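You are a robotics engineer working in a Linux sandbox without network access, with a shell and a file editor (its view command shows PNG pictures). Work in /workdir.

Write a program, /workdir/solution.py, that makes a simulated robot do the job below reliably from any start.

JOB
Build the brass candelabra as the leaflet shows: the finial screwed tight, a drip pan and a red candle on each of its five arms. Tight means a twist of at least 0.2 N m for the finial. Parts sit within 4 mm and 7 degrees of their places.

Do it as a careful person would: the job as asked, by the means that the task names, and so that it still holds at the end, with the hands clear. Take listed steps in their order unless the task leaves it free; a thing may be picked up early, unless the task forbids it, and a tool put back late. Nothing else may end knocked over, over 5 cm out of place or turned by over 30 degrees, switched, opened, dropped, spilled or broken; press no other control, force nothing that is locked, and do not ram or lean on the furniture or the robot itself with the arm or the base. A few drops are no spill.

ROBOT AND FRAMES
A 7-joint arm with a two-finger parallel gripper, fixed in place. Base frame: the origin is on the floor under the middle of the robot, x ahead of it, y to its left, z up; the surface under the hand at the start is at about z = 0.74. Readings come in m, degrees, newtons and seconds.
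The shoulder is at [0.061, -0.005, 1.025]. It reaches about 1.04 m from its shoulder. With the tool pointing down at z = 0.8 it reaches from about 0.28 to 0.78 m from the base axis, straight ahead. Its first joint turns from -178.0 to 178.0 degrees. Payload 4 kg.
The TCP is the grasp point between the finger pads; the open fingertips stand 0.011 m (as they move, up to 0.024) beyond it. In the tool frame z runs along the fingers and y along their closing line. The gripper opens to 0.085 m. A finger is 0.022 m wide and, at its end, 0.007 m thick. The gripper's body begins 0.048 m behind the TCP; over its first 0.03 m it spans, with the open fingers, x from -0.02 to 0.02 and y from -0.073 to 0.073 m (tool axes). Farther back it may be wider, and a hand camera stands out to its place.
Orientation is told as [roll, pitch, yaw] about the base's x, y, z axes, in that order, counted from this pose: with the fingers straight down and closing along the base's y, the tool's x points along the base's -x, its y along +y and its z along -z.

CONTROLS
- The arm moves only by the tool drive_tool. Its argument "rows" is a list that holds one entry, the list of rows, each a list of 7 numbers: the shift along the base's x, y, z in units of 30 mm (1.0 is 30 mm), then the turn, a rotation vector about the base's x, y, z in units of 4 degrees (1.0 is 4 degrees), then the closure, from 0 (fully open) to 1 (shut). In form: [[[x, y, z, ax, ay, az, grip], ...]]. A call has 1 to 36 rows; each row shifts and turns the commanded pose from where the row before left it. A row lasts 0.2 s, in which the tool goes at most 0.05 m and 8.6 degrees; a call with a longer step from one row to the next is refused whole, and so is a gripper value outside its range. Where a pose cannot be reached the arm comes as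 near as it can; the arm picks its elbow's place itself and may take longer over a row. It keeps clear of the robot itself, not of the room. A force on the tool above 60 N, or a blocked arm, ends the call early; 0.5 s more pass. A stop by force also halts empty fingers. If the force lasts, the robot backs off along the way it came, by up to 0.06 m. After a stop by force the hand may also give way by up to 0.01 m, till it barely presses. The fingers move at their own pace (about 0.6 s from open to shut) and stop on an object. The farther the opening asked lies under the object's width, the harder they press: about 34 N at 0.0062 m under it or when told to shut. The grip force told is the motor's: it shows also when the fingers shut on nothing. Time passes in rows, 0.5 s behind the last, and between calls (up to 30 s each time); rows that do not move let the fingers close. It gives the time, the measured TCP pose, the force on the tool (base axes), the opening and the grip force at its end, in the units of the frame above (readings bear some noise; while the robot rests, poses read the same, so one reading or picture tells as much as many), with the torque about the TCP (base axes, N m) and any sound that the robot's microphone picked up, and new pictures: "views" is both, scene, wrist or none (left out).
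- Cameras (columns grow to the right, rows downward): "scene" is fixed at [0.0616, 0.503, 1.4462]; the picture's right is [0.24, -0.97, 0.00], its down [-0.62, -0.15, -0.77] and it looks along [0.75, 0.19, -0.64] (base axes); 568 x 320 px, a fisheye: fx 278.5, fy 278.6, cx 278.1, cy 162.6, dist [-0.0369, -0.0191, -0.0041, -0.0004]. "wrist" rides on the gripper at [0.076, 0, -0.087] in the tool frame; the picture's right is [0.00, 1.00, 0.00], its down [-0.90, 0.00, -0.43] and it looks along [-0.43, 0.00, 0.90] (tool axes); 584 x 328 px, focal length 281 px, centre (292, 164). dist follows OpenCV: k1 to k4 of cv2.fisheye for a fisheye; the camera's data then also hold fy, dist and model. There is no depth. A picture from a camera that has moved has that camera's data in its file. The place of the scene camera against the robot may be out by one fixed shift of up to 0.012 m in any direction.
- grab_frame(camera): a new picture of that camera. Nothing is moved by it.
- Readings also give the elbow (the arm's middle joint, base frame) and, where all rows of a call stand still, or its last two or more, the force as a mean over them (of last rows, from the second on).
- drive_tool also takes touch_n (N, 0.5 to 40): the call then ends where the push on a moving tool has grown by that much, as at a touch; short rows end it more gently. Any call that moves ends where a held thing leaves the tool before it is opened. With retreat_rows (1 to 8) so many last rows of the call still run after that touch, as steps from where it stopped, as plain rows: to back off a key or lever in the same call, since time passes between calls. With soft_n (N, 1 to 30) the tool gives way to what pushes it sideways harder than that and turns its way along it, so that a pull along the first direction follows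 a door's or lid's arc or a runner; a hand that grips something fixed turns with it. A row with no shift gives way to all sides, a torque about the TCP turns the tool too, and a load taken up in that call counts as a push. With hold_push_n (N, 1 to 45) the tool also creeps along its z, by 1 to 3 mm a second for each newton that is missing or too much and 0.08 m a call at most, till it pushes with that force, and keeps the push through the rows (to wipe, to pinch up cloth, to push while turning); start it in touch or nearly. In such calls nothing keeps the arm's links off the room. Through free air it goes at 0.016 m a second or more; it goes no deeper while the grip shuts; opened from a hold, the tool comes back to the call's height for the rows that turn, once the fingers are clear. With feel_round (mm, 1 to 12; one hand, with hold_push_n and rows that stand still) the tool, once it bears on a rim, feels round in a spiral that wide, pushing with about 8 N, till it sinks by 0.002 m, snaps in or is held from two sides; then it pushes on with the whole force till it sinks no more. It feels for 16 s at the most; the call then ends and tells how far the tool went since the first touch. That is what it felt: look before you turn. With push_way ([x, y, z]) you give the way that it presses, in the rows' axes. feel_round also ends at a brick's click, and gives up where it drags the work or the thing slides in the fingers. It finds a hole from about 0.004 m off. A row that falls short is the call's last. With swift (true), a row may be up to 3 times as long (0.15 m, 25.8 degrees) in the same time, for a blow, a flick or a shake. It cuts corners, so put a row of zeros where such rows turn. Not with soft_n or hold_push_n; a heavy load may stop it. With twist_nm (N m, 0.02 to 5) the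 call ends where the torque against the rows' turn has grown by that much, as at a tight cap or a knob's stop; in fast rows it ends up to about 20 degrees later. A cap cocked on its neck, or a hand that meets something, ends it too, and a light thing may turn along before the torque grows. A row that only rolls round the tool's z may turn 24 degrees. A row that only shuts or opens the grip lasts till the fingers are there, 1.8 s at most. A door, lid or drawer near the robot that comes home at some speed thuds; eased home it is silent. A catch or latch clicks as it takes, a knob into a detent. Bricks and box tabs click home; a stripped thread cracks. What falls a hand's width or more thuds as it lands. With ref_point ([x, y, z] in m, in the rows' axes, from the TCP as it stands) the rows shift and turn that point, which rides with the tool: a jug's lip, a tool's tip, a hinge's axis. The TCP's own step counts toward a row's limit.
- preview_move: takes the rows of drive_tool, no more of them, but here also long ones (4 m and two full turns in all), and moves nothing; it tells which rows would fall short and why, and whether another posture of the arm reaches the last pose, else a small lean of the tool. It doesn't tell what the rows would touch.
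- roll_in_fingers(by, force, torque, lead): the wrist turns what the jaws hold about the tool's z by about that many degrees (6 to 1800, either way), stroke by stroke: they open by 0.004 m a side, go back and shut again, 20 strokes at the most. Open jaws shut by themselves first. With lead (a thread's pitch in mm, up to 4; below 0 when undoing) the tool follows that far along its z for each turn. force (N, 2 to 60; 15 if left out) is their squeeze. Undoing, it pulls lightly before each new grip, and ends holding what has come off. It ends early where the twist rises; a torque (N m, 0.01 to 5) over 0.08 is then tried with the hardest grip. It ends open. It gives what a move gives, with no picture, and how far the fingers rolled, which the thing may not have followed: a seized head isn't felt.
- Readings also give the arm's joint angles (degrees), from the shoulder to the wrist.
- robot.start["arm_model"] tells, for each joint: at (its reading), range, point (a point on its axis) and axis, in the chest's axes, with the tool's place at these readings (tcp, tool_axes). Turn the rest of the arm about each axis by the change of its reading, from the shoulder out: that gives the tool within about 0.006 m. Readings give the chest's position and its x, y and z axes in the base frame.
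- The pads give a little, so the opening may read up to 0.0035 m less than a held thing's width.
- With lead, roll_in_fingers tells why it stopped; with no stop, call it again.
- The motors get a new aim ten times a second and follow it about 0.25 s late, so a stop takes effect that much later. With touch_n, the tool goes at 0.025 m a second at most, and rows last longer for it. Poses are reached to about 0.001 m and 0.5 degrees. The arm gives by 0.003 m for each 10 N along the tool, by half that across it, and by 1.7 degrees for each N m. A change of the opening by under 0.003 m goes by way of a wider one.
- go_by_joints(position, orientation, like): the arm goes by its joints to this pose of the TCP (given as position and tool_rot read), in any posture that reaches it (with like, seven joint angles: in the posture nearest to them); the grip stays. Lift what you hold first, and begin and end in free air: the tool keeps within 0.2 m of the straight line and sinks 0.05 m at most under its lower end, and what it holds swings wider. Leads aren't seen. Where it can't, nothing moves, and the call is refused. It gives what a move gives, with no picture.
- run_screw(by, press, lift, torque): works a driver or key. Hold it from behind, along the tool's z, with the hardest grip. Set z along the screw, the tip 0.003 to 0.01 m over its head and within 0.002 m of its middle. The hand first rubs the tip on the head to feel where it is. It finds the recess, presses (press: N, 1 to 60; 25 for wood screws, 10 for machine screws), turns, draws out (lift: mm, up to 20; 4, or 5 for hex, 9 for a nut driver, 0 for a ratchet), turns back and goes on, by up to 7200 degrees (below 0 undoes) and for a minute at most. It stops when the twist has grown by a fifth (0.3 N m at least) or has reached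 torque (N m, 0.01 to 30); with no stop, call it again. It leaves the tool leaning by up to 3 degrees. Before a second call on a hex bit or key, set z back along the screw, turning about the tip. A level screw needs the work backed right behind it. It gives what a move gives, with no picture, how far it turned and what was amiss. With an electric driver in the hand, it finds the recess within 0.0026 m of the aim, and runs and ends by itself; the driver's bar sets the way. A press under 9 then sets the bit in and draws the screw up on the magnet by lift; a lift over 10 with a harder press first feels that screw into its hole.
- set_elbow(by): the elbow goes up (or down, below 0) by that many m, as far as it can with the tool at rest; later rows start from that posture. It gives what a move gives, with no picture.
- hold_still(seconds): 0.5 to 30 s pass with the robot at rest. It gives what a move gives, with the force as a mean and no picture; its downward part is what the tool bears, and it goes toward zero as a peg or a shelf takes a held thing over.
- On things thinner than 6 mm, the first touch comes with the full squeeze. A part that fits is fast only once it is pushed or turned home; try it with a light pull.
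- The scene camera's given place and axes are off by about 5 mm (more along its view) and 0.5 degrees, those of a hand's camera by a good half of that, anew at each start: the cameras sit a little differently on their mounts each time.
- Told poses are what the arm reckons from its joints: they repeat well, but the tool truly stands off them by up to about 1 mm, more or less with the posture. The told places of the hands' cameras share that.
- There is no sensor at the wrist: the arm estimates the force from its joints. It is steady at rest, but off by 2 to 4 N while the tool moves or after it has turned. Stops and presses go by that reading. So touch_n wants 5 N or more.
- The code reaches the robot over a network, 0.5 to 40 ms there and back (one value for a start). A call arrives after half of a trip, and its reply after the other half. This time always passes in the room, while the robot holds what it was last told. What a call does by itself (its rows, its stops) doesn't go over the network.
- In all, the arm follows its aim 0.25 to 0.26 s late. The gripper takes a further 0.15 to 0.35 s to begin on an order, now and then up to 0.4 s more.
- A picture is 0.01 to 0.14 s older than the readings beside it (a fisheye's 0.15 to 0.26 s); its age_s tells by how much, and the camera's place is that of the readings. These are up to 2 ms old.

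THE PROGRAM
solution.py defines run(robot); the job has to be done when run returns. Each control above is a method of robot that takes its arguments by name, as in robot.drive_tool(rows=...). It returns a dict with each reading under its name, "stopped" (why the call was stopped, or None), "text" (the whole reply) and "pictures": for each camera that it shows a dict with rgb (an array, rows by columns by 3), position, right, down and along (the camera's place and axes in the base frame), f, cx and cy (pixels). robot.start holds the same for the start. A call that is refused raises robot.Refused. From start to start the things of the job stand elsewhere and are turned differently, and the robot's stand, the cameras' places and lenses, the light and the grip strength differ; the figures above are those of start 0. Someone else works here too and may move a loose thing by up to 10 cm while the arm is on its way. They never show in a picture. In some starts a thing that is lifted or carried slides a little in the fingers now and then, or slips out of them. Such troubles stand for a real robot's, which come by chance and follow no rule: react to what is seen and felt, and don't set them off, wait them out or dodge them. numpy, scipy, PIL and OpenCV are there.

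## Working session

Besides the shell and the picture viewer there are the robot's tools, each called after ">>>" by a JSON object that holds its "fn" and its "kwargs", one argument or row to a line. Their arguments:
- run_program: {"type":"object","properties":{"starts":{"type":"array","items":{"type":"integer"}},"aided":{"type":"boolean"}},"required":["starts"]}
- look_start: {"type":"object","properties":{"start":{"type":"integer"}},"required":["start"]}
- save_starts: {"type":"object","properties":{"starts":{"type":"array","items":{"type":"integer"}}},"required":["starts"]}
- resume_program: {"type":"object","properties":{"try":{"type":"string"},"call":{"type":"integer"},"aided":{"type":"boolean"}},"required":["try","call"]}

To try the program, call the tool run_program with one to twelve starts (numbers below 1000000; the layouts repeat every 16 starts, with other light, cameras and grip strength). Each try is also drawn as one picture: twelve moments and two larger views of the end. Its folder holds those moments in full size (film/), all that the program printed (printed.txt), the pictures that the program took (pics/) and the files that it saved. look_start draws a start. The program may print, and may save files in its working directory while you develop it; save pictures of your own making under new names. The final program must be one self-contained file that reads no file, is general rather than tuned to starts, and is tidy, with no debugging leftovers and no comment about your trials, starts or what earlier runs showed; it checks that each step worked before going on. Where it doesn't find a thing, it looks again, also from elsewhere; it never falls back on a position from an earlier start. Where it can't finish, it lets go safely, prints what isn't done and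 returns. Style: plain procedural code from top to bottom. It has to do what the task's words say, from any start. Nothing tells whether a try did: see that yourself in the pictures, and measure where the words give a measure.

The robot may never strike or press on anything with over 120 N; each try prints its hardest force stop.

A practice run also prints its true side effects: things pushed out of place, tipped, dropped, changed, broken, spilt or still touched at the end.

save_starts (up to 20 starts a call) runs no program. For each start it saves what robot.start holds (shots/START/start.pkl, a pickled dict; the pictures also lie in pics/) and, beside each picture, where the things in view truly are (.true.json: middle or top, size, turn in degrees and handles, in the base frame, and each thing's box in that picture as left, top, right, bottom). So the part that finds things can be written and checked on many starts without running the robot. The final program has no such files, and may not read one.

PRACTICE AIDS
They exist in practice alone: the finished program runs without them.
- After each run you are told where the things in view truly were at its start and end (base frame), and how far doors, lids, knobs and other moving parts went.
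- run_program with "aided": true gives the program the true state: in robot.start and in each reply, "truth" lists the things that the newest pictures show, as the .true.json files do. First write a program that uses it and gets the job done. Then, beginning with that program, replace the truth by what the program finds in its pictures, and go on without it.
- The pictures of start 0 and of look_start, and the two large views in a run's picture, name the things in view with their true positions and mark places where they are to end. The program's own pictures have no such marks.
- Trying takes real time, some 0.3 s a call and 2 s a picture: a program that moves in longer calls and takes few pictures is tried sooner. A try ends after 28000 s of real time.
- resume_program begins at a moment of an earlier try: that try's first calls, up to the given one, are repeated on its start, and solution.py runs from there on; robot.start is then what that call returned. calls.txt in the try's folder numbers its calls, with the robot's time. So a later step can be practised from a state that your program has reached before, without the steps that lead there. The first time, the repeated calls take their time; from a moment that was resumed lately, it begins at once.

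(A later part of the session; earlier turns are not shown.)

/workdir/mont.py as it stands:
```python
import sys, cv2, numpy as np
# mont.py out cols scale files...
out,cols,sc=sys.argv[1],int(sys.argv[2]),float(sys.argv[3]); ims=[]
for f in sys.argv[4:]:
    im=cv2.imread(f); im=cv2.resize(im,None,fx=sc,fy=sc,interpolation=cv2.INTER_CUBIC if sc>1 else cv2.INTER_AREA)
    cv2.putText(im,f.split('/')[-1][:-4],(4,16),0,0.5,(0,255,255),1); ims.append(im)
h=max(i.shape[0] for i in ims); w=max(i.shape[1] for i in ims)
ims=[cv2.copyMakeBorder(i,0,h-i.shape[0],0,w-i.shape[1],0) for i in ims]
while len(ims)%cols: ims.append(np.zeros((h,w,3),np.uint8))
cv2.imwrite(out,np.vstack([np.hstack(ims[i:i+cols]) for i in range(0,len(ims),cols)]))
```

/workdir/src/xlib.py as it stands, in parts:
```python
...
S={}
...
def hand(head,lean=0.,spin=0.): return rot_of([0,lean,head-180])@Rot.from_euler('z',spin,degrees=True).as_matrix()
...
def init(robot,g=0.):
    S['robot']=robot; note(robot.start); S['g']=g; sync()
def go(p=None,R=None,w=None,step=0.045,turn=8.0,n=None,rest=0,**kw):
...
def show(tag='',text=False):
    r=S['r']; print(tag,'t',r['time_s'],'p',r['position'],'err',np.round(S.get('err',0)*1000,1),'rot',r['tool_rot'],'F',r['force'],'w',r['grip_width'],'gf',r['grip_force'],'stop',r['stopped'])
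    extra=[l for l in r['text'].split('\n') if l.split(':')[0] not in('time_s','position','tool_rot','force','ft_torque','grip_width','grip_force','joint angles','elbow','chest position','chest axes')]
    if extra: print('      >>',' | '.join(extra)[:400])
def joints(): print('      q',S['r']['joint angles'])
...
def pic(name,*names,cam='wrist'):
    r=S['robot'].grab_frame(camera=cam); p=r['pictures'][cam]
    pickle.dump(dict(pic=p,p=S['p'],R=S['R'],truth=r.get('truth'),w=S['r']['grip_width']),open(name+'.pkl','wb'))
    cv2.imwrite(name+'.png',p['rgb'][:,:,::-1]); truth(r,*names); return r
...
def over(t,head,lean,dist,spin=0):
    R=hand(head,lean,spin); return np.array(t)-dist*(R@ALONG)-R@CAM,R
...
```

```bash
cd /workdir && sed 's/joints allow a turn[^]]*\]//' runs/009_start0/printed.txt | grep -v "T hub cover .*0.751\]" | grep -v '^ *>> *$' | cut -c1-190
```

```text
   wanted [  92.   26.   -0.  100. -117.  -35.   86.]
flip t 82.4 p [0.2, 0.6001, 1.0002] err [0.  0.1 0.2] rot [0.0, 45.8, -134.0] F [2.0, -1.3, -0.5] w 0.0851 gf 0.1 stop None
      q [88.5, 26.6, -4.6, 99.7, -115.0, -37.1, 85.3]
      q [95.5, 30.3, -4.5, 94.4, -116.3, -42.7, 82.5]
down t 85.7 p [0.1454, 0.6264, 0.8276] err [-0.1  0.1  0.4] rot [0.1, 46.3, -133.9] F [0.3, 0.3, 2.2] w 0.0315 gf 0.1 stop None
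      q [102.0, 47.2, 5.5, 101.9, -89.7, -31.5, 45.4]
shut t 87.3 p [0.1454, 0.6264, 0.8275] err [-0.1  0.1  0.2] rot [0.1, 46.3, -133.9] F [-0.1, -0.2, 0.6] w 0.0119 gf 33.6 stop None
      >> mean force: [-0.09, -0.19, 1.18] | 
lift t 89.8 p [0.1447, 0.6254, 0.9968] err [-0.8 -0.6 -0.1] rot [0.0, 46.2, -134.0] F [-1.4, -1.7, -2.7] w 0.0119 gf 34.3 stop None
      q [95.4, 30.2, -4.6, 94.4, -116.7, -42.8, 83.0]
standoff t 90.9 p [0.2583, 0.631, 0.9944] err [-0.   0.1 -0.2] rot [-0.3, 50.2, -131.4] F [-1.4, -0.7, -2.3] w 0.0119 gf 33.7 stop None
      q [86.1, 29.7, 2.3, 99.3, -104.2, -26.4, 80.3]
      T five socket hub [0.303, 0.576, 0.842] yaw -23.0 tilt 0 [0.831, 0.853]
hover t 91.9 p [0.3106, 0.5838, 0.9943] err [-0.3 -0.8 -0.3] rot [-0.3, 50.3, -131.4] F [0.4, 0.2, -0.8] w 0.0119 gf 34.1 stop None
      q [81.3, 25.7, 6.3, 106.8, -93.7, -18.4, 73.8]
low t 93.4 p [0.3107, 0.5843, 0.9069] err [-0.2 -0.3 -0.7] rot [-0.2, 50.3, -131.5] F [-0.9, 0.3, -2.5] w 0.0119 gf 34.0 stop None
      q [76.8, 35.4, 0.1, 111.4, -58.7, -24.9, 37.3]
enter t 95.3 p [0.3108, 0.5845, 0.8951] err [-0.1 -0.1  0.5] rot [-0.2, 50.2, -131.4] F [1.3, -0.8, 0.4] w 0.0119 gf 33.9 stop None
insert t 96.4 p [0.3115, 0.5845, 0.88] err [ 0.6 -0.1 -0.6] rot [-0.2, 50.3, -131.4] F [-0.2, -0.8, -1.3] w 0.0119 gf 34.5 stop None
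      q [74.7, 38.9, -2.8, 112.1, -52.9, -28.6, 31.6]
      T five socket hub [0.303, 0.576, 0.842] yaw -23.0 tilt 0 [0.831, 0.853]
turned t 99.6 p [0.3139, 0.5707, 0.881] err [-0.3  0.3  0.6] rot [0.0, 50.3, 156.6] F [0.6, -1.9, -1.1] w 0.0119 gf 33.5 stop None
      q [86.5, 64.4, -1.2, 49.7, -132.9, -89.4, 58.5]
open t 101.1 p [0.3142, 0.5706, 0.8807] err [-0.   0.2  0.3] rot [0.1, 50.3, 156.6] F [1.0, -1.9, -1.2] w 0.0171 gf 0.2 stop None
      >> mean force: [1.01, -1.6, -0.96] | 
back t 104.8 p [0.3103, 0.5852, 0.9361] err [-0.8  0.6  0.5] rot [0.1, 50.4, -131.1] F [0.0, -0.3, -1.2] w 0.0171 gf 0.0 stop None
away t 107.3 p [0.3104, 0.5846, 0.9999] err [-0.5  0.   0.1] rot [0.0, 50.4, -131.3] F [-0.4, 0.8, -3.5] w 0.07 gf 0.0 stop None
      >> mean force: [-0.14, 0.53, -3.2] | 
      q [77.1, 25.3, 0.2, 106.2, -94.3, -21.3, 75.7]
      T five socket hub [0.303, 0.576, 0.843] yaw -96.0 tilt 3 [0.83, 0.856]
      q [95.3, 35.1, -10.2, 86.0, -116.4, -49.4, 83.8]
down t 112.8 p [0.1105, 0.6588, 0.8268] err [-1.1 -0.2 -0.4] rot [0.0, 46.5, -134.0] F [-1.4, -0.3, -1.1] w 0.0318 gf 0.1 stop None
      q [101.1, 50.3, -1.2, 93.7, -96.7, -38.0, 53.6]
shut t 114.6 p [0.1112, 0.6592, 0.827] err [-0.1  0.3 -0.1] rot [0.0, 46.4, -134.0] F [-1.3, 0.1, -0.5] w 0.0119 gf 33.6 stop None
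      >> mean force: [-1.35, 0.28, -0.81] | 
lift t 116.9 p [0.1107, 0.659, 0.9965] err [-0.6 -0.3 -0.2] rot [0.0, 46.3, -134.0] F [0.5, -0.5, -1.2] w 0.0119 gf 34.6 stop None
      q [95.2, 35.2, -10.7, 86.0, -116.3, -49.7, 83.6]
standoff t 118.2 p [0.2579, 0.6302, 0.9945] err [-0.2 -0.8  0.4] rot [0.0, 50.0, -131.3] F [-0.1, -1.1, -0.7] w 0.0119 gf 34.1 stop None
      q [82.6, 29.8, -2.9, 99.0, -102.7, -28.8, 80.2]
      T five socket hub [0.303, 0.576, 0.843] yaw -96.0 tilt 3 [0.83, 0.856]
sock 48.0
hover t 119.4 p [0.3104, 0.584, 0.9941] err [-0.3 -0.6 -0. ] rot [0.5, 50.0, -131.6] F [-2.1, 0.6, -3.4] w 0.0119 gf 33.9 stop None
      q [77.5, 26.0, 0.3, 105.9, -95.1, -22.2, 75.8]
low t 120.9 p [0.3101, 0.585, 0.9065] err [-0.6  0.4 -0.6] rot [-0.1, 50.1, -132.1] F [0.0, -1.0, -1.0] w 0.0119 gf 33.6 stop None
      q [75.3, 35.7, -2.7, 110.8, -62.1, -26.5, 40.6]
enter t 122.8 p [0.3102, 0.5854, 0.8988] err [-0.5  0.8  4.7] rot [-0.4, 50.4, -132.3] F [-2.4, 0.3, 5.5] w 0.0119 gf 33.3 stop None
feel t 129.3 p [0.3112, 0.5871, 0.8788] err [  1.    1.7 -20. ] rot [2.2, 50.8, -130.0] F [-0.2, 0.0, 1.0] w 0.0119 gf 33.7 stop stopped in row 2: it sank and bears again, or is held from tw
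      >> mean force: [-0.22, -0.19, 3.18] |  | the tool went since the first touch: [0.0009, 0.0018, -0.0201] | stopped in row 2: it sank and bears again, or is held from two sides; the comm
[ 0.00053307  0.00251102 -0.0003001 ]
insert t 130.1 p [0.3107, 0.5861, 0.8793] err [ 0.   1.5 -0.8] rot [2.2, 50.9, -129.9] F [1.7, 2.9, -1.0] w 0.0119 gf 34.0 stop None
      q [74.7, 39.6, -4.4, 111.7, -55.7, -31.1, 34.9]
      T five socket hub [0.303, 0.576, 0.842] yaw -95.0 tilt 0 [0.831, 0.853]
turned t 133.1 p [0.3147, 0.5707, 0.8788] err [ 0.1 -0.2 -1.1] rot [1.3, 50.8, 157.1] F [1.9, 2.5, -1.5] w 0.0119 gf 34.0 stop None
      q [86.2, 65.6, -1.7, 47.8, -132.4, -91.1, 59.3]
open t 134.8 p [0.315, 0.5706, 0.88] err [ 0.4 -0.3  0.1] rot [2.4, 50.8, 158.0] F [0.5, 0.1, -1.0] w 0.0171 gf 0.1 stop None
      >> mean force: [1.2, 0.75, -1.77] | 
back t 139.3 p [0.3103, 0.5846, 0.9344] err [-0.5 -0.3 -0.2] rot [2.0, 51.0, -130.1] F [0.8, 1.0, -1.1] w 0.0171 gf 0.0 stop None
away t 141.8 p [0.3103, 0.5843, 0.9993] err [-0.5 -0.3 -0.6] rot [2.0, 51.0, -130.1] F [-1.5, 0.3, -0.7] w 0.07 gf 0.0 stop None
      >> mean force: [-0.82, 0.4, -0.81] | 
      q [77.2, 25.8, -0.9, 106.2, -92.8, -23.7, 74.5]
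      T five socket hub [0.303, 0.576, 0.843] yaw -169.0 tilt 4 [0.83, 0.856]
      q [97.4, 40.0, -12.7, 76.8, -117.4, -54.9, 86.1]
down t 147.5 p [0.0776, 0.6911, 0.8267] err [-0.2 -0.4 -0.5] rot [0.0, 46.5, -133.9] F [0.2, 0.6, 0.5] w 0.0318 gf 0.0 stop None
      q [102.3, 53.7, -3.8, 84.8, -103.0, -42.2, 60.9]
shut t 149.3 p [0.0775, 0.6917, 0.8275] err [-0.2  0.3  0.5] rot [0.0, 46.5, -134.0] F [0.0, -0.4, -0.1] w 0.0119 gf 34.0 stop None
      >> mean force: [-0.26, -0.17, 0.13] | 
lift t 151.8 p [0.0775, 0.6918, 0.9981] err [-0.2  0.   0.7] rot [0.1, 46.1, -133.9] F [-0.2, 1.7, -1.5] w 0.0119 gf 33.6 stop None
      q [97.2, 40.2, -13.0, 76.4, -117.9, -55.2, 86.7]
standoff t 153.4 p [0.258, 0.6307, 0.9943] err [-0.7 -0.7 -0.3] rot [0.0, 50.1, -131.8] F [0.3, 1.6, -2.3] w 0.0119 gf 34.4 stop None
      q [81.1, 30.2, -5.5, 98.7, -101.5, -30.7, 79.1]
      T five socket hub [0.303, 0.576, 0.843] yaw -169.0 tilt 4 [0.83, 0.856]
sock 47.0
hover t 154.3 p [0.3112, 0.5839, 0.9945] err [ 0.3 -0.5 -0.1] rot [0.0, 50.4, -132.9] F [0.8, 0.3, -2.0] w 0.0119 gf 34.2 stop None
      q [77.3, 26.1, -0.5, 106.1, -93.7, -23.2, 73.6]
low t 155.8 p [0.31, 0.5848, 0.9068] err [-0.9  0.4 -0.8] rot [0.1, 50.4, -132.8] F [-0.7, 1.0, -0.1] w 0.0119 gf 33.7 stop None
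      q [75.8, 35.9, -2.8, 110.8, -63.5, -27.6, 41.1]
enter t 157.7 p [0.312, 0.5849, 0.8945] err [ 1.1  0.5 -0.1] rot [0.2, 50.6, -132.8] F [3.5, 0.4, -0.9] w 0.0119 gf 34.3 stop None
insert t 158.8 p [0.3117, 0.5852, 0.8819] err [0.8 0.8 1.3] rot [0.2, 50.8, -132.8] F [2.1, 1.2, 0.6] w 0.0119 gf 33.5 stop None
      q [74.3, 39.3, -4.9, 111.5, -57.2, -31.1, 34.8]
      T five socket hub [0.303, 0.576, 0.843] yaw -169.0 tilt 2 [0.83, 0.855]
turned t 161.8 p [0.3144, 0.57, 0.8809] err [ 0.1 -0.4 -0.1] rot [-0.6, 50.2, 154.6] F [2.3, 1.3, -0.3] w 0.0119 gf 33.8 stop None
      q [85.9, 65.1, -2.1, 48.1, -132.6, -90.9, 57.8]
open t 163.9 p [0.3145, 0.5699, 0.8804] err [ 0.2 -0.5 -0.6] rot [-0.6, 50.2, 154.5] F [-1.1, -0.2, -0.1] w 0.0171 gf 0.0 stop None
      >> mean force: [-0.3, -0.3, -0.37] | 
back t 167.5 p [0.3099, 0.5839, 0.9352] err [-1.2 -0.4 -0.6] rot [0.4, 50.3, -132.8] F [-0.2, -0.2, -1.0] w 0.0171 gf 0.1 stop None
away t 170.6 p [0.3105, 0.5842, 0.9994] err [-0.4 -0.  -0.5] rot [0.3, 50.3, -133.0] F [0.1, 0.5, -1.4] w 0.07 gf 0.3 stop None
      >> mean force: [0.05, 0.44, -1.22] | 
      q [77.0, 25.9, -1.2, 105.3, -96.6, -24.3, 76.5]
      T five socket hub [0.303, 0.576, 0.843] yaw 119.0 tilt 4 [0.829, 0.857]
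      q [100.3, 45.7, -13.8, 66.2, -118.7, -60.2, 89.1]
down t 175.0 p [0.0442, 0.7241, 0.8266] err [ 0.4 -0.3 -0.6] rot [-0.1, 46.4, -134.0] F [-2.2, 0.8, -0.1] w 0.0318 gf 0.0 stop None
      q [103.3, 57.9, -7.0, 74.4, -107.7, -47.4, 67.8]
shut t 176.7 p [0.0441, 0.7239, 0.8263] err [ 0.2 -0.4 -0.7] rot [0.0, 46.4, -134.0] F [-2.3, 0.6, -0.1] w 0.0119 gf 33.6 stop None
      >> mean force: [-2.42, 0.8, 0.05] | 
lift t 179.1 p [0.0443, 0.7229, 0.9959] err [ 0.2 -0.7 -0.2] rot [0.0, 46.3, -134.0] F [-2.7, 1.0, -2.7] w 0.0119 gf 33.8 stop None
      q [100.1, 45.5, -14.0, 66.6, -118.7, -59.9, 89.1]
standoff t 180.8 p [0.2595, 0.6316, 0.9944] err [-0.9  0.1  1. ] rot [-0.2, 50.2, -133.2] F [-1.7, -0.1, -2.3] w 0.0119 gf 33.8 stop None
      q [80.8, 30.6, -6.4, 98.0, -101.8, -32.2, 78.7]
      T five socket hub [0.303, 0.576, 0.843] yaw 119.0 tilt 4 [0.829, 0.857]
sock 47.0
hover t 182.5 p [0.3114, 0.5852, 0.995] err [-0.2  1.4  1.6] rot [0.0, 50.2, -133.1] F [-1.8, 0.1, -2.8] w 0.0119 gf 33.7 stop None
      q [75.1, 26.4, -3.6, 105.4, -94.4, -24.9, 74.8]
low t 184.8 p [0.3116, 0.5822, 0.9056] err [ 0.  -1.6 -0.8] rot [0.0, 50.2, -133.1] F [-2.2, 0.7, -2.9] w 0.0119 gf 33.4 stop None
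      q [74.9, 35.9, -3.8, 111.0, -63.7, -28.0, 41.4]
enter t 187.0 p [0.3115, 0.5836, 0.899] err [-0.1 -0.2  5.6] rot [-0.5, 50.5, -133.5] F [-0.4, 1.2, 3.4] w 0.0119 gf 33.9 stop stopped in row 7: the force on the tool changed by as much as w
      >>  | stopped in row 7: the force on the tool changed by as much as was asked; the commanded pose now lies on the row's line, as far along as the tool got
feel t 195.9 p [0.3134, 0.5865, 0.8782] err [  1.9   2.9 -20.8] rot [-0.4, 51.0, -133.4] F [0.2, 0.3, 2.9] w 0.0119 gf 33.7 stop stopped in row 2: it sank and bears again, or is held from tw
      >> mean force: [-0.36, 0.17, 3.53] |  | the tool went since the first touch: [0.0019, 0.0029, -0.0207] | stopped in row 2: it sank and bears again, or is held from two sides; the comma
[ 0.00182836  0.0027017  -0.0002005 ]
insert t 196.6 p [0.3132, 0.5854, 0.8792] err [ 1.6  1.6 -0.2] rot [-0.5, 51.3, -133.5] F [0.9, 3.9, -1.5] w 0.0119 gf 33.8 stop None
      q [73.2, 39.9, -6.3, 111.9, -55.5, -32.7, 33.1]
      T five socket hub [0.303, 0.576, 0.842] yaw 118.0 tilt 1 [0.83, 0.854]
turned t 199.6 p [0.3148, 0.5682, 0.8791] err [-0.9 -0.4 -0.1] rot [-0.7, 51.0, 154.4] F [4.2, 4.5, -1.5] w 0.0119 gf 33.7 stop None
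      q [85.6, 65.4, -3.3, 48.5, -131.0, -91.4, 56.7]
open t 202.6 p [0.3149, 0.5683, 0.879] err [-0.8 -0.3 -0.2] rot [-0.7, 50.9, 154.2] F [-1.0, -0.5, -1.4] w 0.0171 gf 0.1 stop None
      >> mean force: [-0.05, -0.03, -1.25] | 
back t 206.2 p [0.3141, 0.5833, 0.9341] err [ 0.1  0.  -0.2] rot [-0.2, 51.1, -133.2] F [-1.5, -0.9, -2.1] w 0.0171 gf 0.0 stop None
away t 208.7 p [0.3143, 0.5834, 1.0002] err [0.2 0.1 0.2] rot [-0.2, 51.1, -133.2] F [-0.5, 0.5, -0.5] w 0.07 gf 0.1 stop None
      >> mean force: [-0.47, 0.31, -0.9] | 
      q [76.4, 25.8, -1.4, 106.1, -92.4, -23.8, 72.6]
      T five socket hub [0.303, 0.576, 0.842] yaw 44.0 tilt 0 [0.831, 0.853]
      q [103.3, 51.8, -14.2, 53.6, -120.6, -65.2, 94.2]
down t 213.4 p [0.0101, 0.7575, 0.8279] err [0.  0.4 0.7] rot [0.2, 46.3, -133.6] F [2.0, -0.2, 3.1] w 0.0318 gf 0.0 stop None
      q [104.9, 62.7, -9.0, 62.4, -112.3, -52.4, 75.6]
shut t 215.2 p [0.0106, 0.7571, 0.8282] err [ 0.5 -0.1  0.8] rot [0.3, 46.3, -133.5] F [1.9, -2.4, 3.3] w 0.0119 gf 33.8 stop None
      >> mean force: [1.7, -1.51, 3.07] | 
lift t 217.9 p [0.0089, 0.7585, 1.0038] err [-1.   1.5  6.8] rot [-0.5, 46.7, -134.2] F [2.1, -0.7, -1.2] w 0.0 gf 26.6 stop stopped in row 4: the held thing left the tool; the commanded pos
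      >>  | heard: thud | stopped in row 4: the held thing left the tool; the commanded pose is now the measured one
      q [103.0, 51.6, -15.4, 53.2, -119.4, -65.7, 93.8]
standoff t 219.8 p [0.2604, 0.6306, 0.9926] err [-0.1 -1.3 -2.7] rot [0.6, 50.0, -132.0] F [0.8, 1.0, 1.4] w 0.0 gf 27.0 stop None
      q [80.4, 30.7, -6.7, 98.2, -101.4, -31.9, 79.2]
      T five socket hub [0.303, 0.576, 0.842] yaw 44.0 tilt 0 [0.831, 0.853]
sock 44.0
hover t 220.7 p [0.312, 0.5841, 0.9963] err [-0.1  0.4  1. ] rot [0.0, 50.4, -135.9] F [1.0, -0.2, -0.6] w 0.0 gf 26.6 stop None
      q [76.0, 26.9, -4.1, 104.4, -96.7, -28.1, 74.6]
low t 222.2 p [0.3183, 0.5908, 0.9328] err [ 6.2  7.1 24.5] rot [-0.9, 51.8, -136.9] F [6.6, 5.4, 31.1] w 0.0 gf 24.1 stop None
      q [77.0, 34.4, -2.2, 107.9, -73.2, -28.7, 48.2]
enter t 223.8 p [0.3186, 0.5908, 0.9328] err [ 6.5  7.1 37.5] rot [-1.3, 51.9, -137.3] F [-0.4, -0.3, 0.4] w 0.0 gf 26.8 stop stopped in row 6: the force on the tool changed by as much as wa
      >>  | stopped in row 6: the force on the tool changed by as much as was asked; the commanded pose now lies on the row's line, as far along as the tool got
feel t 241.0 p [0.318, 0.5973, 0.9328] err [-0.6  6.5  0. ] rot [-1.0, 52.1, -137.7] F [0.1, -1.0, 6.5] w 0.0 gf 26.5 stop None
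      >> mean force: [0.18, -1.44, 5.2] |  | the tool went since the first touch: [-0.0006, 0.0064, 0.0]
[0.00586952 0.01356271 0.05247064]
insert t 242.1 p [0.3179, 0.5971, 0.9329] err [ 5.8 13.4 51.6] rot [-1.3, 52.1, -138.0] F [-0.2, 0.9, 0.8] w 0.0 gf 27.1 stop stopped in row 1: the force on the tool changed by as much as wa
      >>  | stopped in row 1: the force on the tool changed by as much as was asked; the commanded pose now lies on the row's line, as far along as the tool got
      q [77.9, 35.0, -1.8, 106.7, -74.7, -29.2, 48.7]
      T five socket hub [0.303, 0.576, 0.842] yaw 44.0 tilt 0 [0.831, 0.853]
open t 243.8 p [0.3183, 0.5974, 0.9326] err [ 0.4  0.3 -0.3] rot [-1.4, 52.1, -138.0] F [-1.9, 0.5, -0.5] w 0.0168 gf 0.0 stop None
      >> mean force: [-1.63, 0.52, -0.03] | 
away t 247.4 p [0.3182, 0.5972, 0.9988] err [ 0.2 -0.2 -1. ] rot [-1.1, 51.6, -137.8] F [-1.2, 1.8, -2.3] w 0.0707 gf 0.0 stop None
      >> mean force: [-1.3, 1.91, -2.25] | 
      q [75.9, 28.4, -4.3, 102.3, -95.3, -29.1, 72.5]
      T five socket hub [0.303, 0.576, 0.842] yaw 44.0 tilt 0 [0.831, 0.853]
   wanted [ 71.  18.   0.  88.   5.  55. -13.]
flip t 255.7 p [0.2503, 0.4997, 1.0493] err [ 0.3 -0.3 -0.7] rot [-0.2, 20.0, -120.0] F [-1.6, 3.1, 0.3] w 0.0707 gf 0.1 stop None
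      q [70.5, 17.7, -0.8, 88.1, 4.8, 54.6, -13.3]
      T five socket hub [0.303, 0.576, 0.842] yaw 44.0 tilt 0 [0.831, 0.853]
      T candelabra arm [-0.024, 0.825, 0.791] yaw 36.0 tilt 3 [0.749, 0.833]
      T candelabra arm [0.371, 0.539, 0.845] yaw -28.0 tilt 1 [0.805, 0.885]
      T candelabra arm [0.29, 0.499, 0.845] yaw -100.0 tilt 2 [0.805, 0.885]
      T candelabra arm [0.226, 0.565, 0.845] yaw -172.0 tilt 2 [0.805, 0.885]
      T candelabra arm [0.269, 0.645, 0.845] yaw 116.0 tilt 1 [0.805, 0.885]
down t 266.4 p [0.2355, 0.3404, 0.7631] err [ 0.1 -0.6 -0.3] rot [0.1, 10.1, -124.9] F [-0.1, 0.1, -0.7] w 0.0707 gf 0.0 stop None
      q [65.3, 34.9, 2.0, 128.8, 4.6, 6.4, -13.2]
shut t 268.5 p [0.2354, 0.3407, 0.7632] err [-0.1 -0.1 -0.1] rot [0.2, 10.1, -124.9] F [0.8, -0.4, -0.6] w 0.05 gf 33.2 stop None
      >> mean force: [0.56, -0.68, -0.46] | 
lift t 270.2 p [0.2354, 0.3409, 1.0236] err [-0.  -0.1  0.2] rot [0.2, 10.0, -124.9] F [-0.3, -0.4, -4.1] w 0.05 gf 33.0 stop None
hover t 277.5 p [0.3068, 0.5808, 0.9647] err [-0.2 -0.1 -0.5] rot [0.1, 10.1, -125.0] F [0.2, -0.7, -3.1] w 0.05 gf 33.1 stop None
      q [67.5, 40.5, -1.1, 63.4, 3.4, 66.4, -14.3]
      T hub cover [0.302, 0.575, 0.947] yaw -24.0 tilt 0 [0.941, 0.953]
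thread t 279.4 p [0.3067, 0.5814, 0.9507] err [-0.3  0.5 -0.5] rot [0.2, 10.1, -124.9] F [-0.1, 1.1, 1.5] w 0.05 gf 33.5 stop None
      T hub cover [0.302, 0.576, 0.933] yaw -24.0 tilt 0 [0.928, 0.939]
lower t 282.5 p [0.307, 0.5817, 0.8885] err [0.3 0.3 0.3] rot [0.2, 10.1, -124.9] F [1.3, 0.1, -1.9] w 0.05 gf 33.6 stop None
      T five socket hub [0.303, 0.576, 0.842] yaw 44.0 tilt 0 [0.831, 0.853]
      T hub cover [0.303, 0.576, 0.871] yaw -24.0 tilt 0 [0.865, 0.876]
open t 284.2 p [0.306, 0.5815, 0.8874] err [-0.8  0.  -0.9] rot [0.2, 10.1, -124.9] F [2.3, -0.3, -2.1] w 0.0675 gf 0.1 stop None
      >> mean force: [2.28, -0.03, -1.53] | 
away t 285.5 p [0.3063, 0.5808, 1.0372] err [ 0.3 -0.7 -0.2] rot [0.2, 10.1, -124.9] F [-0.5, 2.2, -3.0] w 0.0675 gf 0.0 stop None
      T five socket hub [0.303, 0.576, 0.842] yaw 44.0 tilt 0 [0.831, 0.853]
      T hub cover [0.303, 0.576, 0.871] yaw -24.0 tilt 0 [0.865, 0.876]
      T candelabra arm [-0.024, 0.825, 0.791] yaw 36.0 tilt 3 [0.749, 0.833]
      T candelabra arm [0.371, 0.539, 0.845] yaw -28.0 tilt 1 [0.806, 0.885]
      T candelabra arm [0.29, 0.499, 0.845] yaw -100.0 tilt 1 [0.805, 0.885]
      T candelabra arm [0.226, 0.565, 0.845] yaw -172.0 tilt 2 [0.805, 0.885]
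down t 292.1 p [0.2743, 0.4459, 0.8247] err [-0.2 -0.4 38.6] rot [-0.4, 1.3, -124.8] F [0.5, -4.9, 7.7] w 0.0444 gf 0.0 stop stopped in row 1: the force on the tool changed by as much as was
      >>  | stopped in row 1: the force on the tool changed by as much as was asked; the commanded pose now lies on the row's line, as far along as the tool got
      q [62.7, 38.7, -2.1, 95.6, 1.6, 44.5, -10.3]
shut t 293.9 p [0.2743, 0.445, 0.8251] err [ 0.  -0.9  0.4] rot [-0.2, 0.8, -124.9] F [0.1, -5.2, 6.5] w 0.0339 gf 20.8 stop None
      >> mean force: [0.46, -5.38, 7.02] | 
lift t 295.4 p [0.274, 0.447, 1.0438] err [-0.5  0.7 -2.3] rot [0.2, -0.1, -124.9] F [1.2, -1.0, -1.6] w 0.0343 gf 19.6 stop None
      >>  | heard: thud
hover t 299.4 p [0.3026, 0.5742, 1.0271] err [-0.1  0.2  0. ] rot [-0.2, 0.8, -125.0] F [0.3, -1.0, 0.3] w 0.0343 gf 19.5 stop None
      q [66.1, 46.6, -2.8, 39.4, 2.1, 93.2, -12.8]
      T slim baluster [0.275, 0.446, 0.762] yaw -39.0 tilt 0 [0.74, 0.785]
thread t 301.5 p [0.3027, 0.5736, 1.0124] err [ 0.  -0.4 -0.7] rot [-0.2, 0.8, -125.0] F [0.0, 1.3, -2.1] w 0.0343 gf 20.2 stop None
      T slim baluster [0.275, 0.446, 0.762] yaw -39.0 tilt 0 [0.74, 0.785]
lower t 304.2 p [0.3025, 0.5735, 0.9603] err [-0.2 -0.1 -0.8] rot [-0.2, 0.8, -125.0] F [0.7, -1.5, 1.5] w 0.0343 gf 19.6 stop None
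      T five socket hub [0.303, 0.576, 0.842] yaw 43.0 tilt 0 [0.831, 0.853]
      T slim baluster [0.275, 0.446, 0.762] yaw -39.0 tilt 0 [0.74, 0.785]
open t 306.1 p [0.3025, 0.5735, 0.9603] err [-0.1 -0.1 -0.6] rot [-0.2, 0.8, -125.0] F [0.7, -0.9, 0.7] w 0.0409 gf 0.1 stop None
      >> mean force: [0.87, -1.22, 0.82] |  | heard: thud, thud
away t 308.0 p [0.3028, 0.5739, 1.1103] err [0.3 0.4 0. ] rot [-0.2, 0.8, -125.0] F [-0.1, -0.7, -1.5] w 0.0409 gf 0.0 stop None
      T five socket hub [0.303, 0.575, 0.842] yaw 43.0 tilt 0 [0.831, 0.853]
      T slim baluster [0.275, 0.446, 0.762] yaw -39.0 tilt 0 [0.74, 0.785]
      T candelabra arm [-0.024, 0.825, 0.791] yaw 36.0 tilt 3 [0.749, 0.833]
      T candelabra arm [0.371, 0.538, 0.845] yaw -29.0 tilt 1 [0.806, 0.885]
      T candelabra arm [0.192, 0.782, 0.752] yaw -15.0 tilt 75 [0.72, 0.783]
      T candelabra arm [0.227, 0.566, 0.845] yaw -173.0 tilt 1 [0.805, 0.885]
down t 316.3 p [0.3508, 0.4032, 0.7669] err [ 0.   0.2 -0.2] rot [-0.1, -0.1, -125.0] F [-0.4, -0.7, 0.9] w 0.0441 gf 0.0 stop None
      q [52.5, 45.5, -2.4, 95.5, 2.6, 39.2, -1.2]
shut t 317.8 p [0.3509, 0.403, 0.767] err [ 0.1 -0.1 -0.1] rot [0.0, -0.1, -125.0] F [0.3, -0.7, 0.9] w 0.0262 gf 33.7 stop None
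      >> mean force: [0.07, -0.58, 1.03] | 
lift t 319.6 p [0.3503, 0.4026, 1.0267] err [-0.5 -0.4 -0.4] rot [-0.1, -0.2, -124.9] F [-0.6, 0.7, -3.4] w 0.0262 gf 33.7 stop None
hover t 327.7 p [0.3028, 0.5753, 0.9687] err [-0.2  0.  -0.3] rot [0.0, -0.1, -125.0] F [-0.4, 0.9, -2.1] w 0.0262 gf 33.8 stop None
      q [65.7, 48.0, -3.4, 47.3, 2.5, 84.8, -13.2]
thread t 329.6 p [0.3033, 0.576, 0.9558] err [0.3 0.7 0.8] rot [0.0, 0.0, -125.0] F [0.7, -0.7, 2.2] w 0.0262 gf 33.5 stop None
roll t 388.6 p [0.3036, 0.5761, 0.9535] err [0.3 0.7 0.8] rot [0.0, 0.4, -125.5] F [1.6, 0.8, -0.7] w 0.0388 gf 0.1 stop None
      >> mean force: [1.76, 1.18, -0.63] | fingers rolled: 720.0 | strokes: 6
      q [63.8, 48.3, -8.4, 49.9, 6.4, 81.7, -15.8]
      T candelabra foot [0.303, 0.576, 0.837] yaw -55.0 tilt 0 [0.74, 0.934]
      T five socket hub [0.303, 0.575, 0.842] yaw 43.0 tilt 0 [0.831, 0.853]
      T slim baluster [0.275, 0.446, 0.762] yaw -39.0 tilt 0 [0.74, 0.785]
roll t 447.9 p [0.3032, 0.5757, 0.9515] err [0.3 0.7 0.8] rot [-0.6, -0.1, -125.5] F [0.7, -0.9, 0.7] w 0.0388 gf 0.1 stop None
      >> mean force: [0.69, -0.68, 0.59] | fingers rolled: 720.0 | strokes: 6
      q [62.8, 48.8, -10.3, 49.6, 7.2, 82.1, -16.1]
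      T candelabra foot [0.303, 0.576, 0.837] yaw -55.0 tilt 0 [0.74, 0.934]
      T five socket hub [0.303, 0.575, 0.842] yaw 43.0 tilt 0 [0.831, 0.853]
      T slim baluster [0.275, 0.446, 0.762] yaw -39.0 tilt 0 [0.74, 0.785]
roll t 516.8 p [0.3037, 0.5762, 0.951] err [0.3 0.7 0.8] rot [-0.7, 0.1, -124.3] F [-0.3, -1.4, 0.9] w 0.0392 gf 0.0 stop the twist at the wrist rose to the torque asked for
      >> mean force: [-0.62, -1.34, 0.91] | fingers rolled: 711.0 | strokes: 7 | stopped: the twist at the wrist rose to the torque asked for
      q [62.5, 48.8, -10.8, 49.8, 7.5, 81.8, -15.0]
      T candelabra foot [0.303, 0.576, 0.837] yaw -55.0 tilt 0 [0.74, 0.934]
      T five socket hub [0.304, 0.575, 0.842] yaw 43.0 tilt 0 [0.831, 0.853]
      T slim baluster [0.275, 0.446, 0.762] yaw -39.0 tilt 0 [0.74, 0.785]
```

View /workdir/runs/009_start0/film.png

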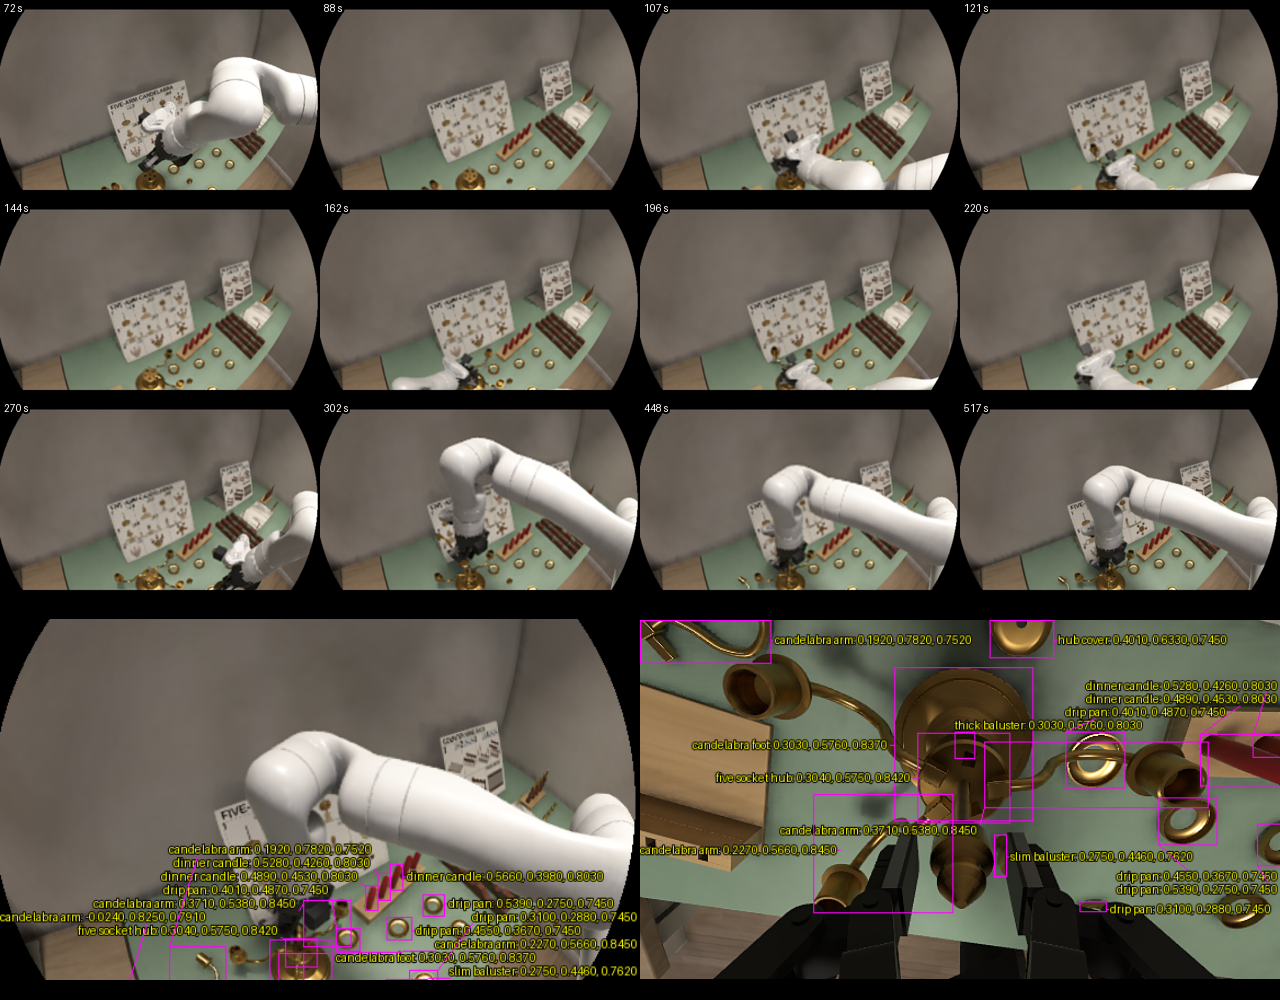

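```bash
cd /workdir && R=runs/009_start0; python mont.py v/t.png 3 1.0 $R/a1_{4,10}.png $R/a3_{4,10}.png $R/a4_{1,4}.png $R/hub0.png $R/cover{1,2,7}.png $R/slim{0,1}.png $R/finial{1,2}.png $R/roll2.png
```

```text
(no output)
```

View /workdir/v/t.png

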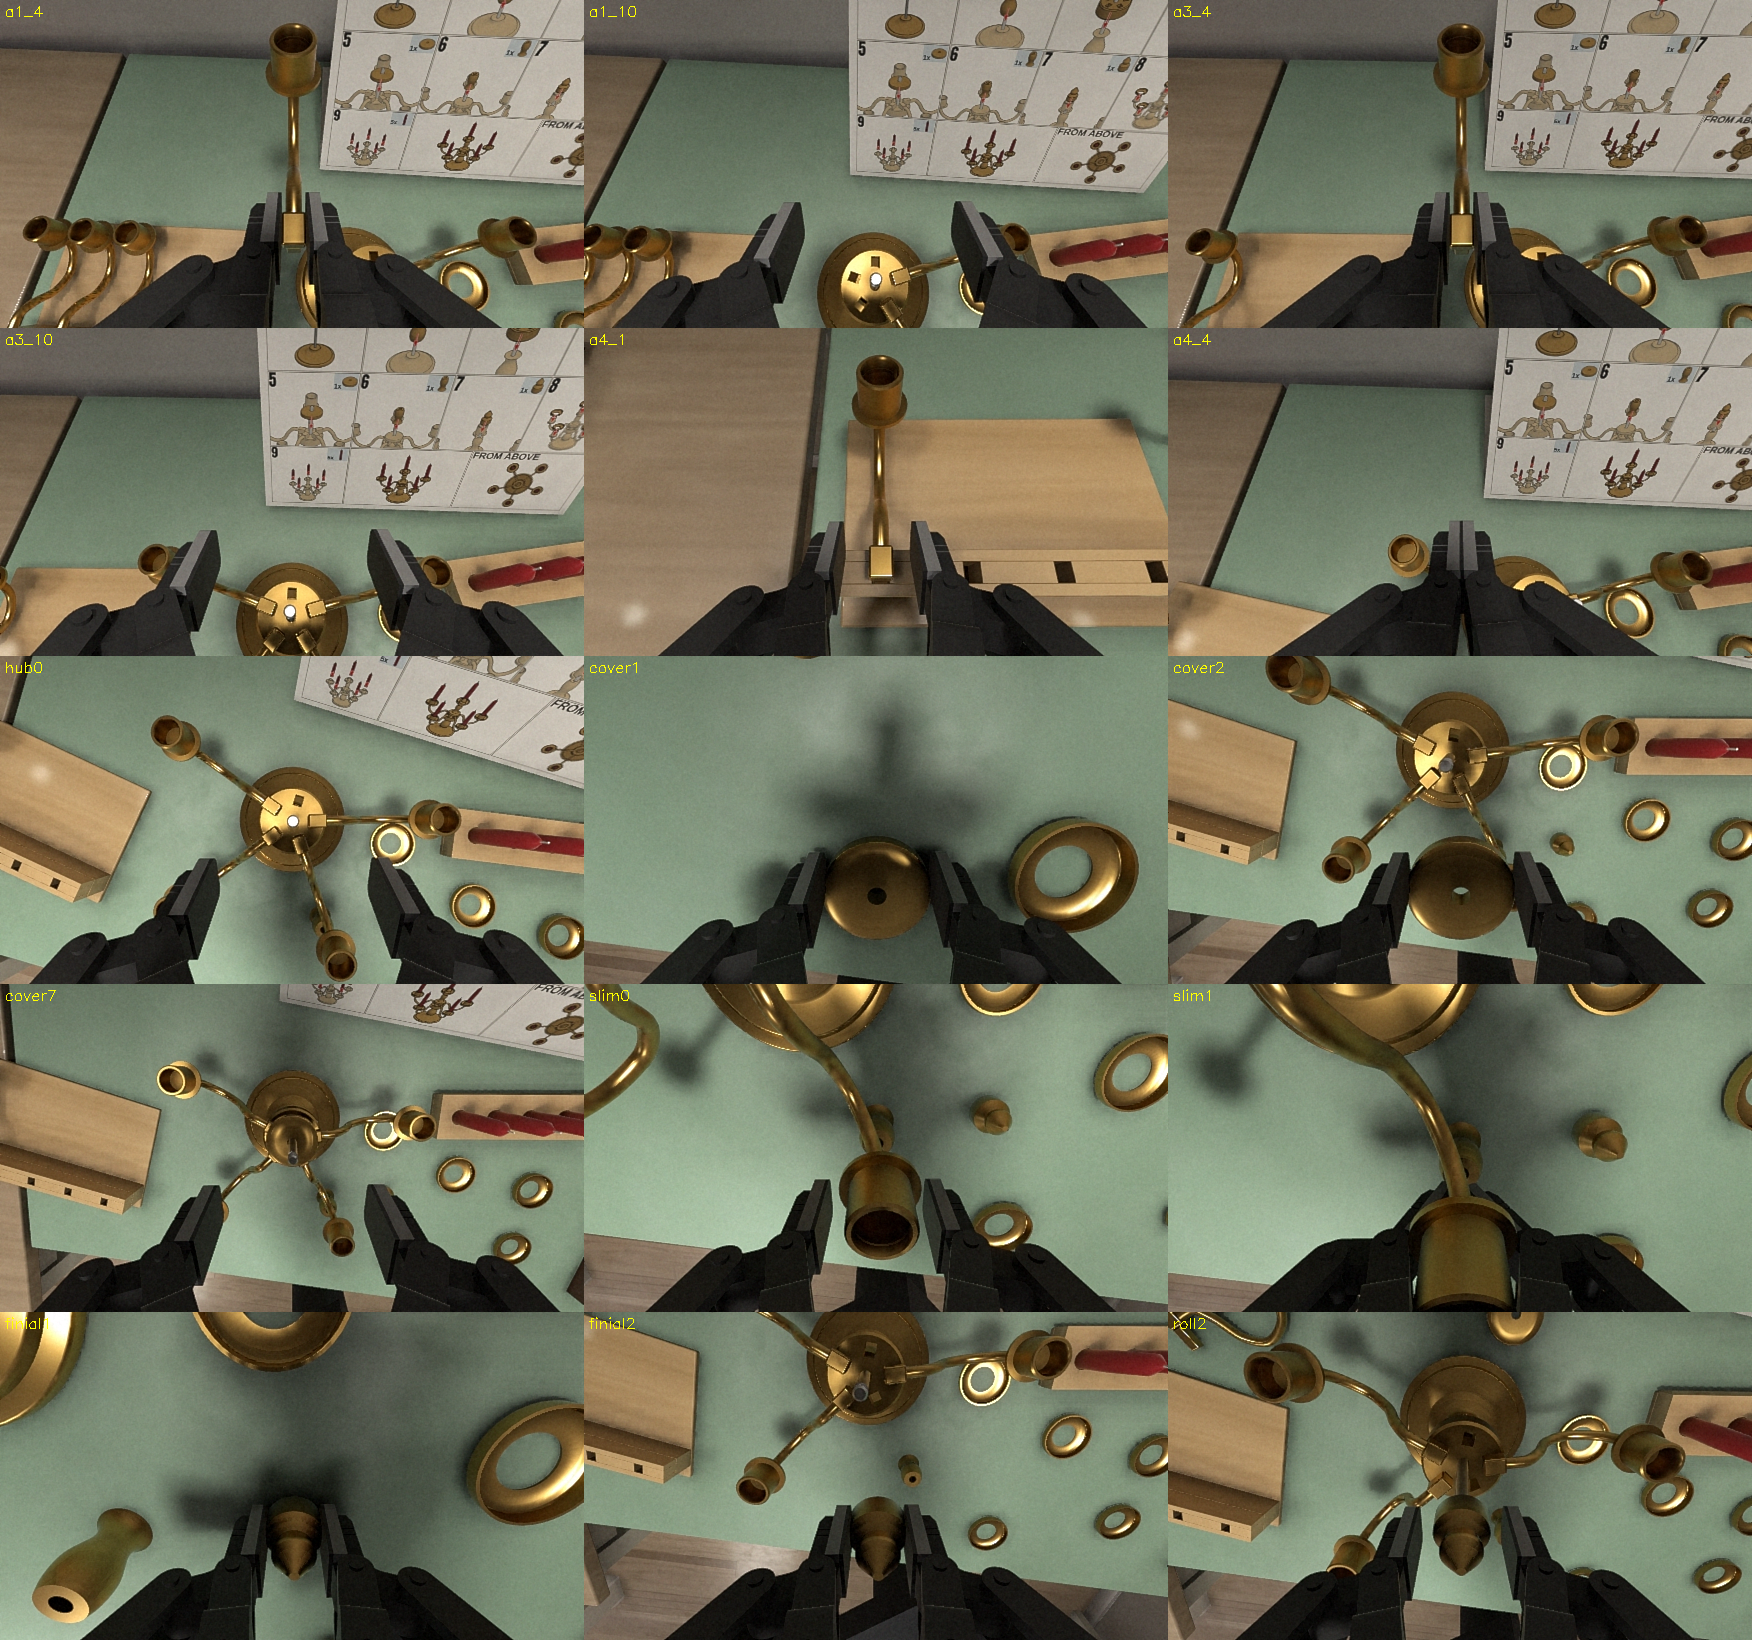

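```bash
cd /workdir && cat > src/x8.py <<'EOF'
def run(robot):
    init(robot)
    go([*S['p'][:2],1.07]); go([0.3,0.35,1.07],hand(110,10))
    V=[((0.40,0.33),40,25,0.43),((0.48,0.42),40,40,0.45),((0.27,0.43),-5,25,0.36),((0.27,0.45),60,0,0.38),((0.22,0.47),65,25,0.43),((0.20,0.38),65,25,0.22),((0.27,0.43),125,25,0.36),((0.10,0.70),80,38,0.44),((0.27,0.50),60,42,0.40)]
    for i,(t,h,l,d) in enumerate(V):
        p,R=over([*t,0.74],h,l,d)
        if i==6: go([*S['ap'][:2],1.0])
        if i==5: go([p[0],p[1],1.05],R)
        go(p,R); show(f's{i}'); joints(); pic(f's{i}')
EOF
cat src/xlib.py src/x8.py > solution.py
```

```text
(no output)
```

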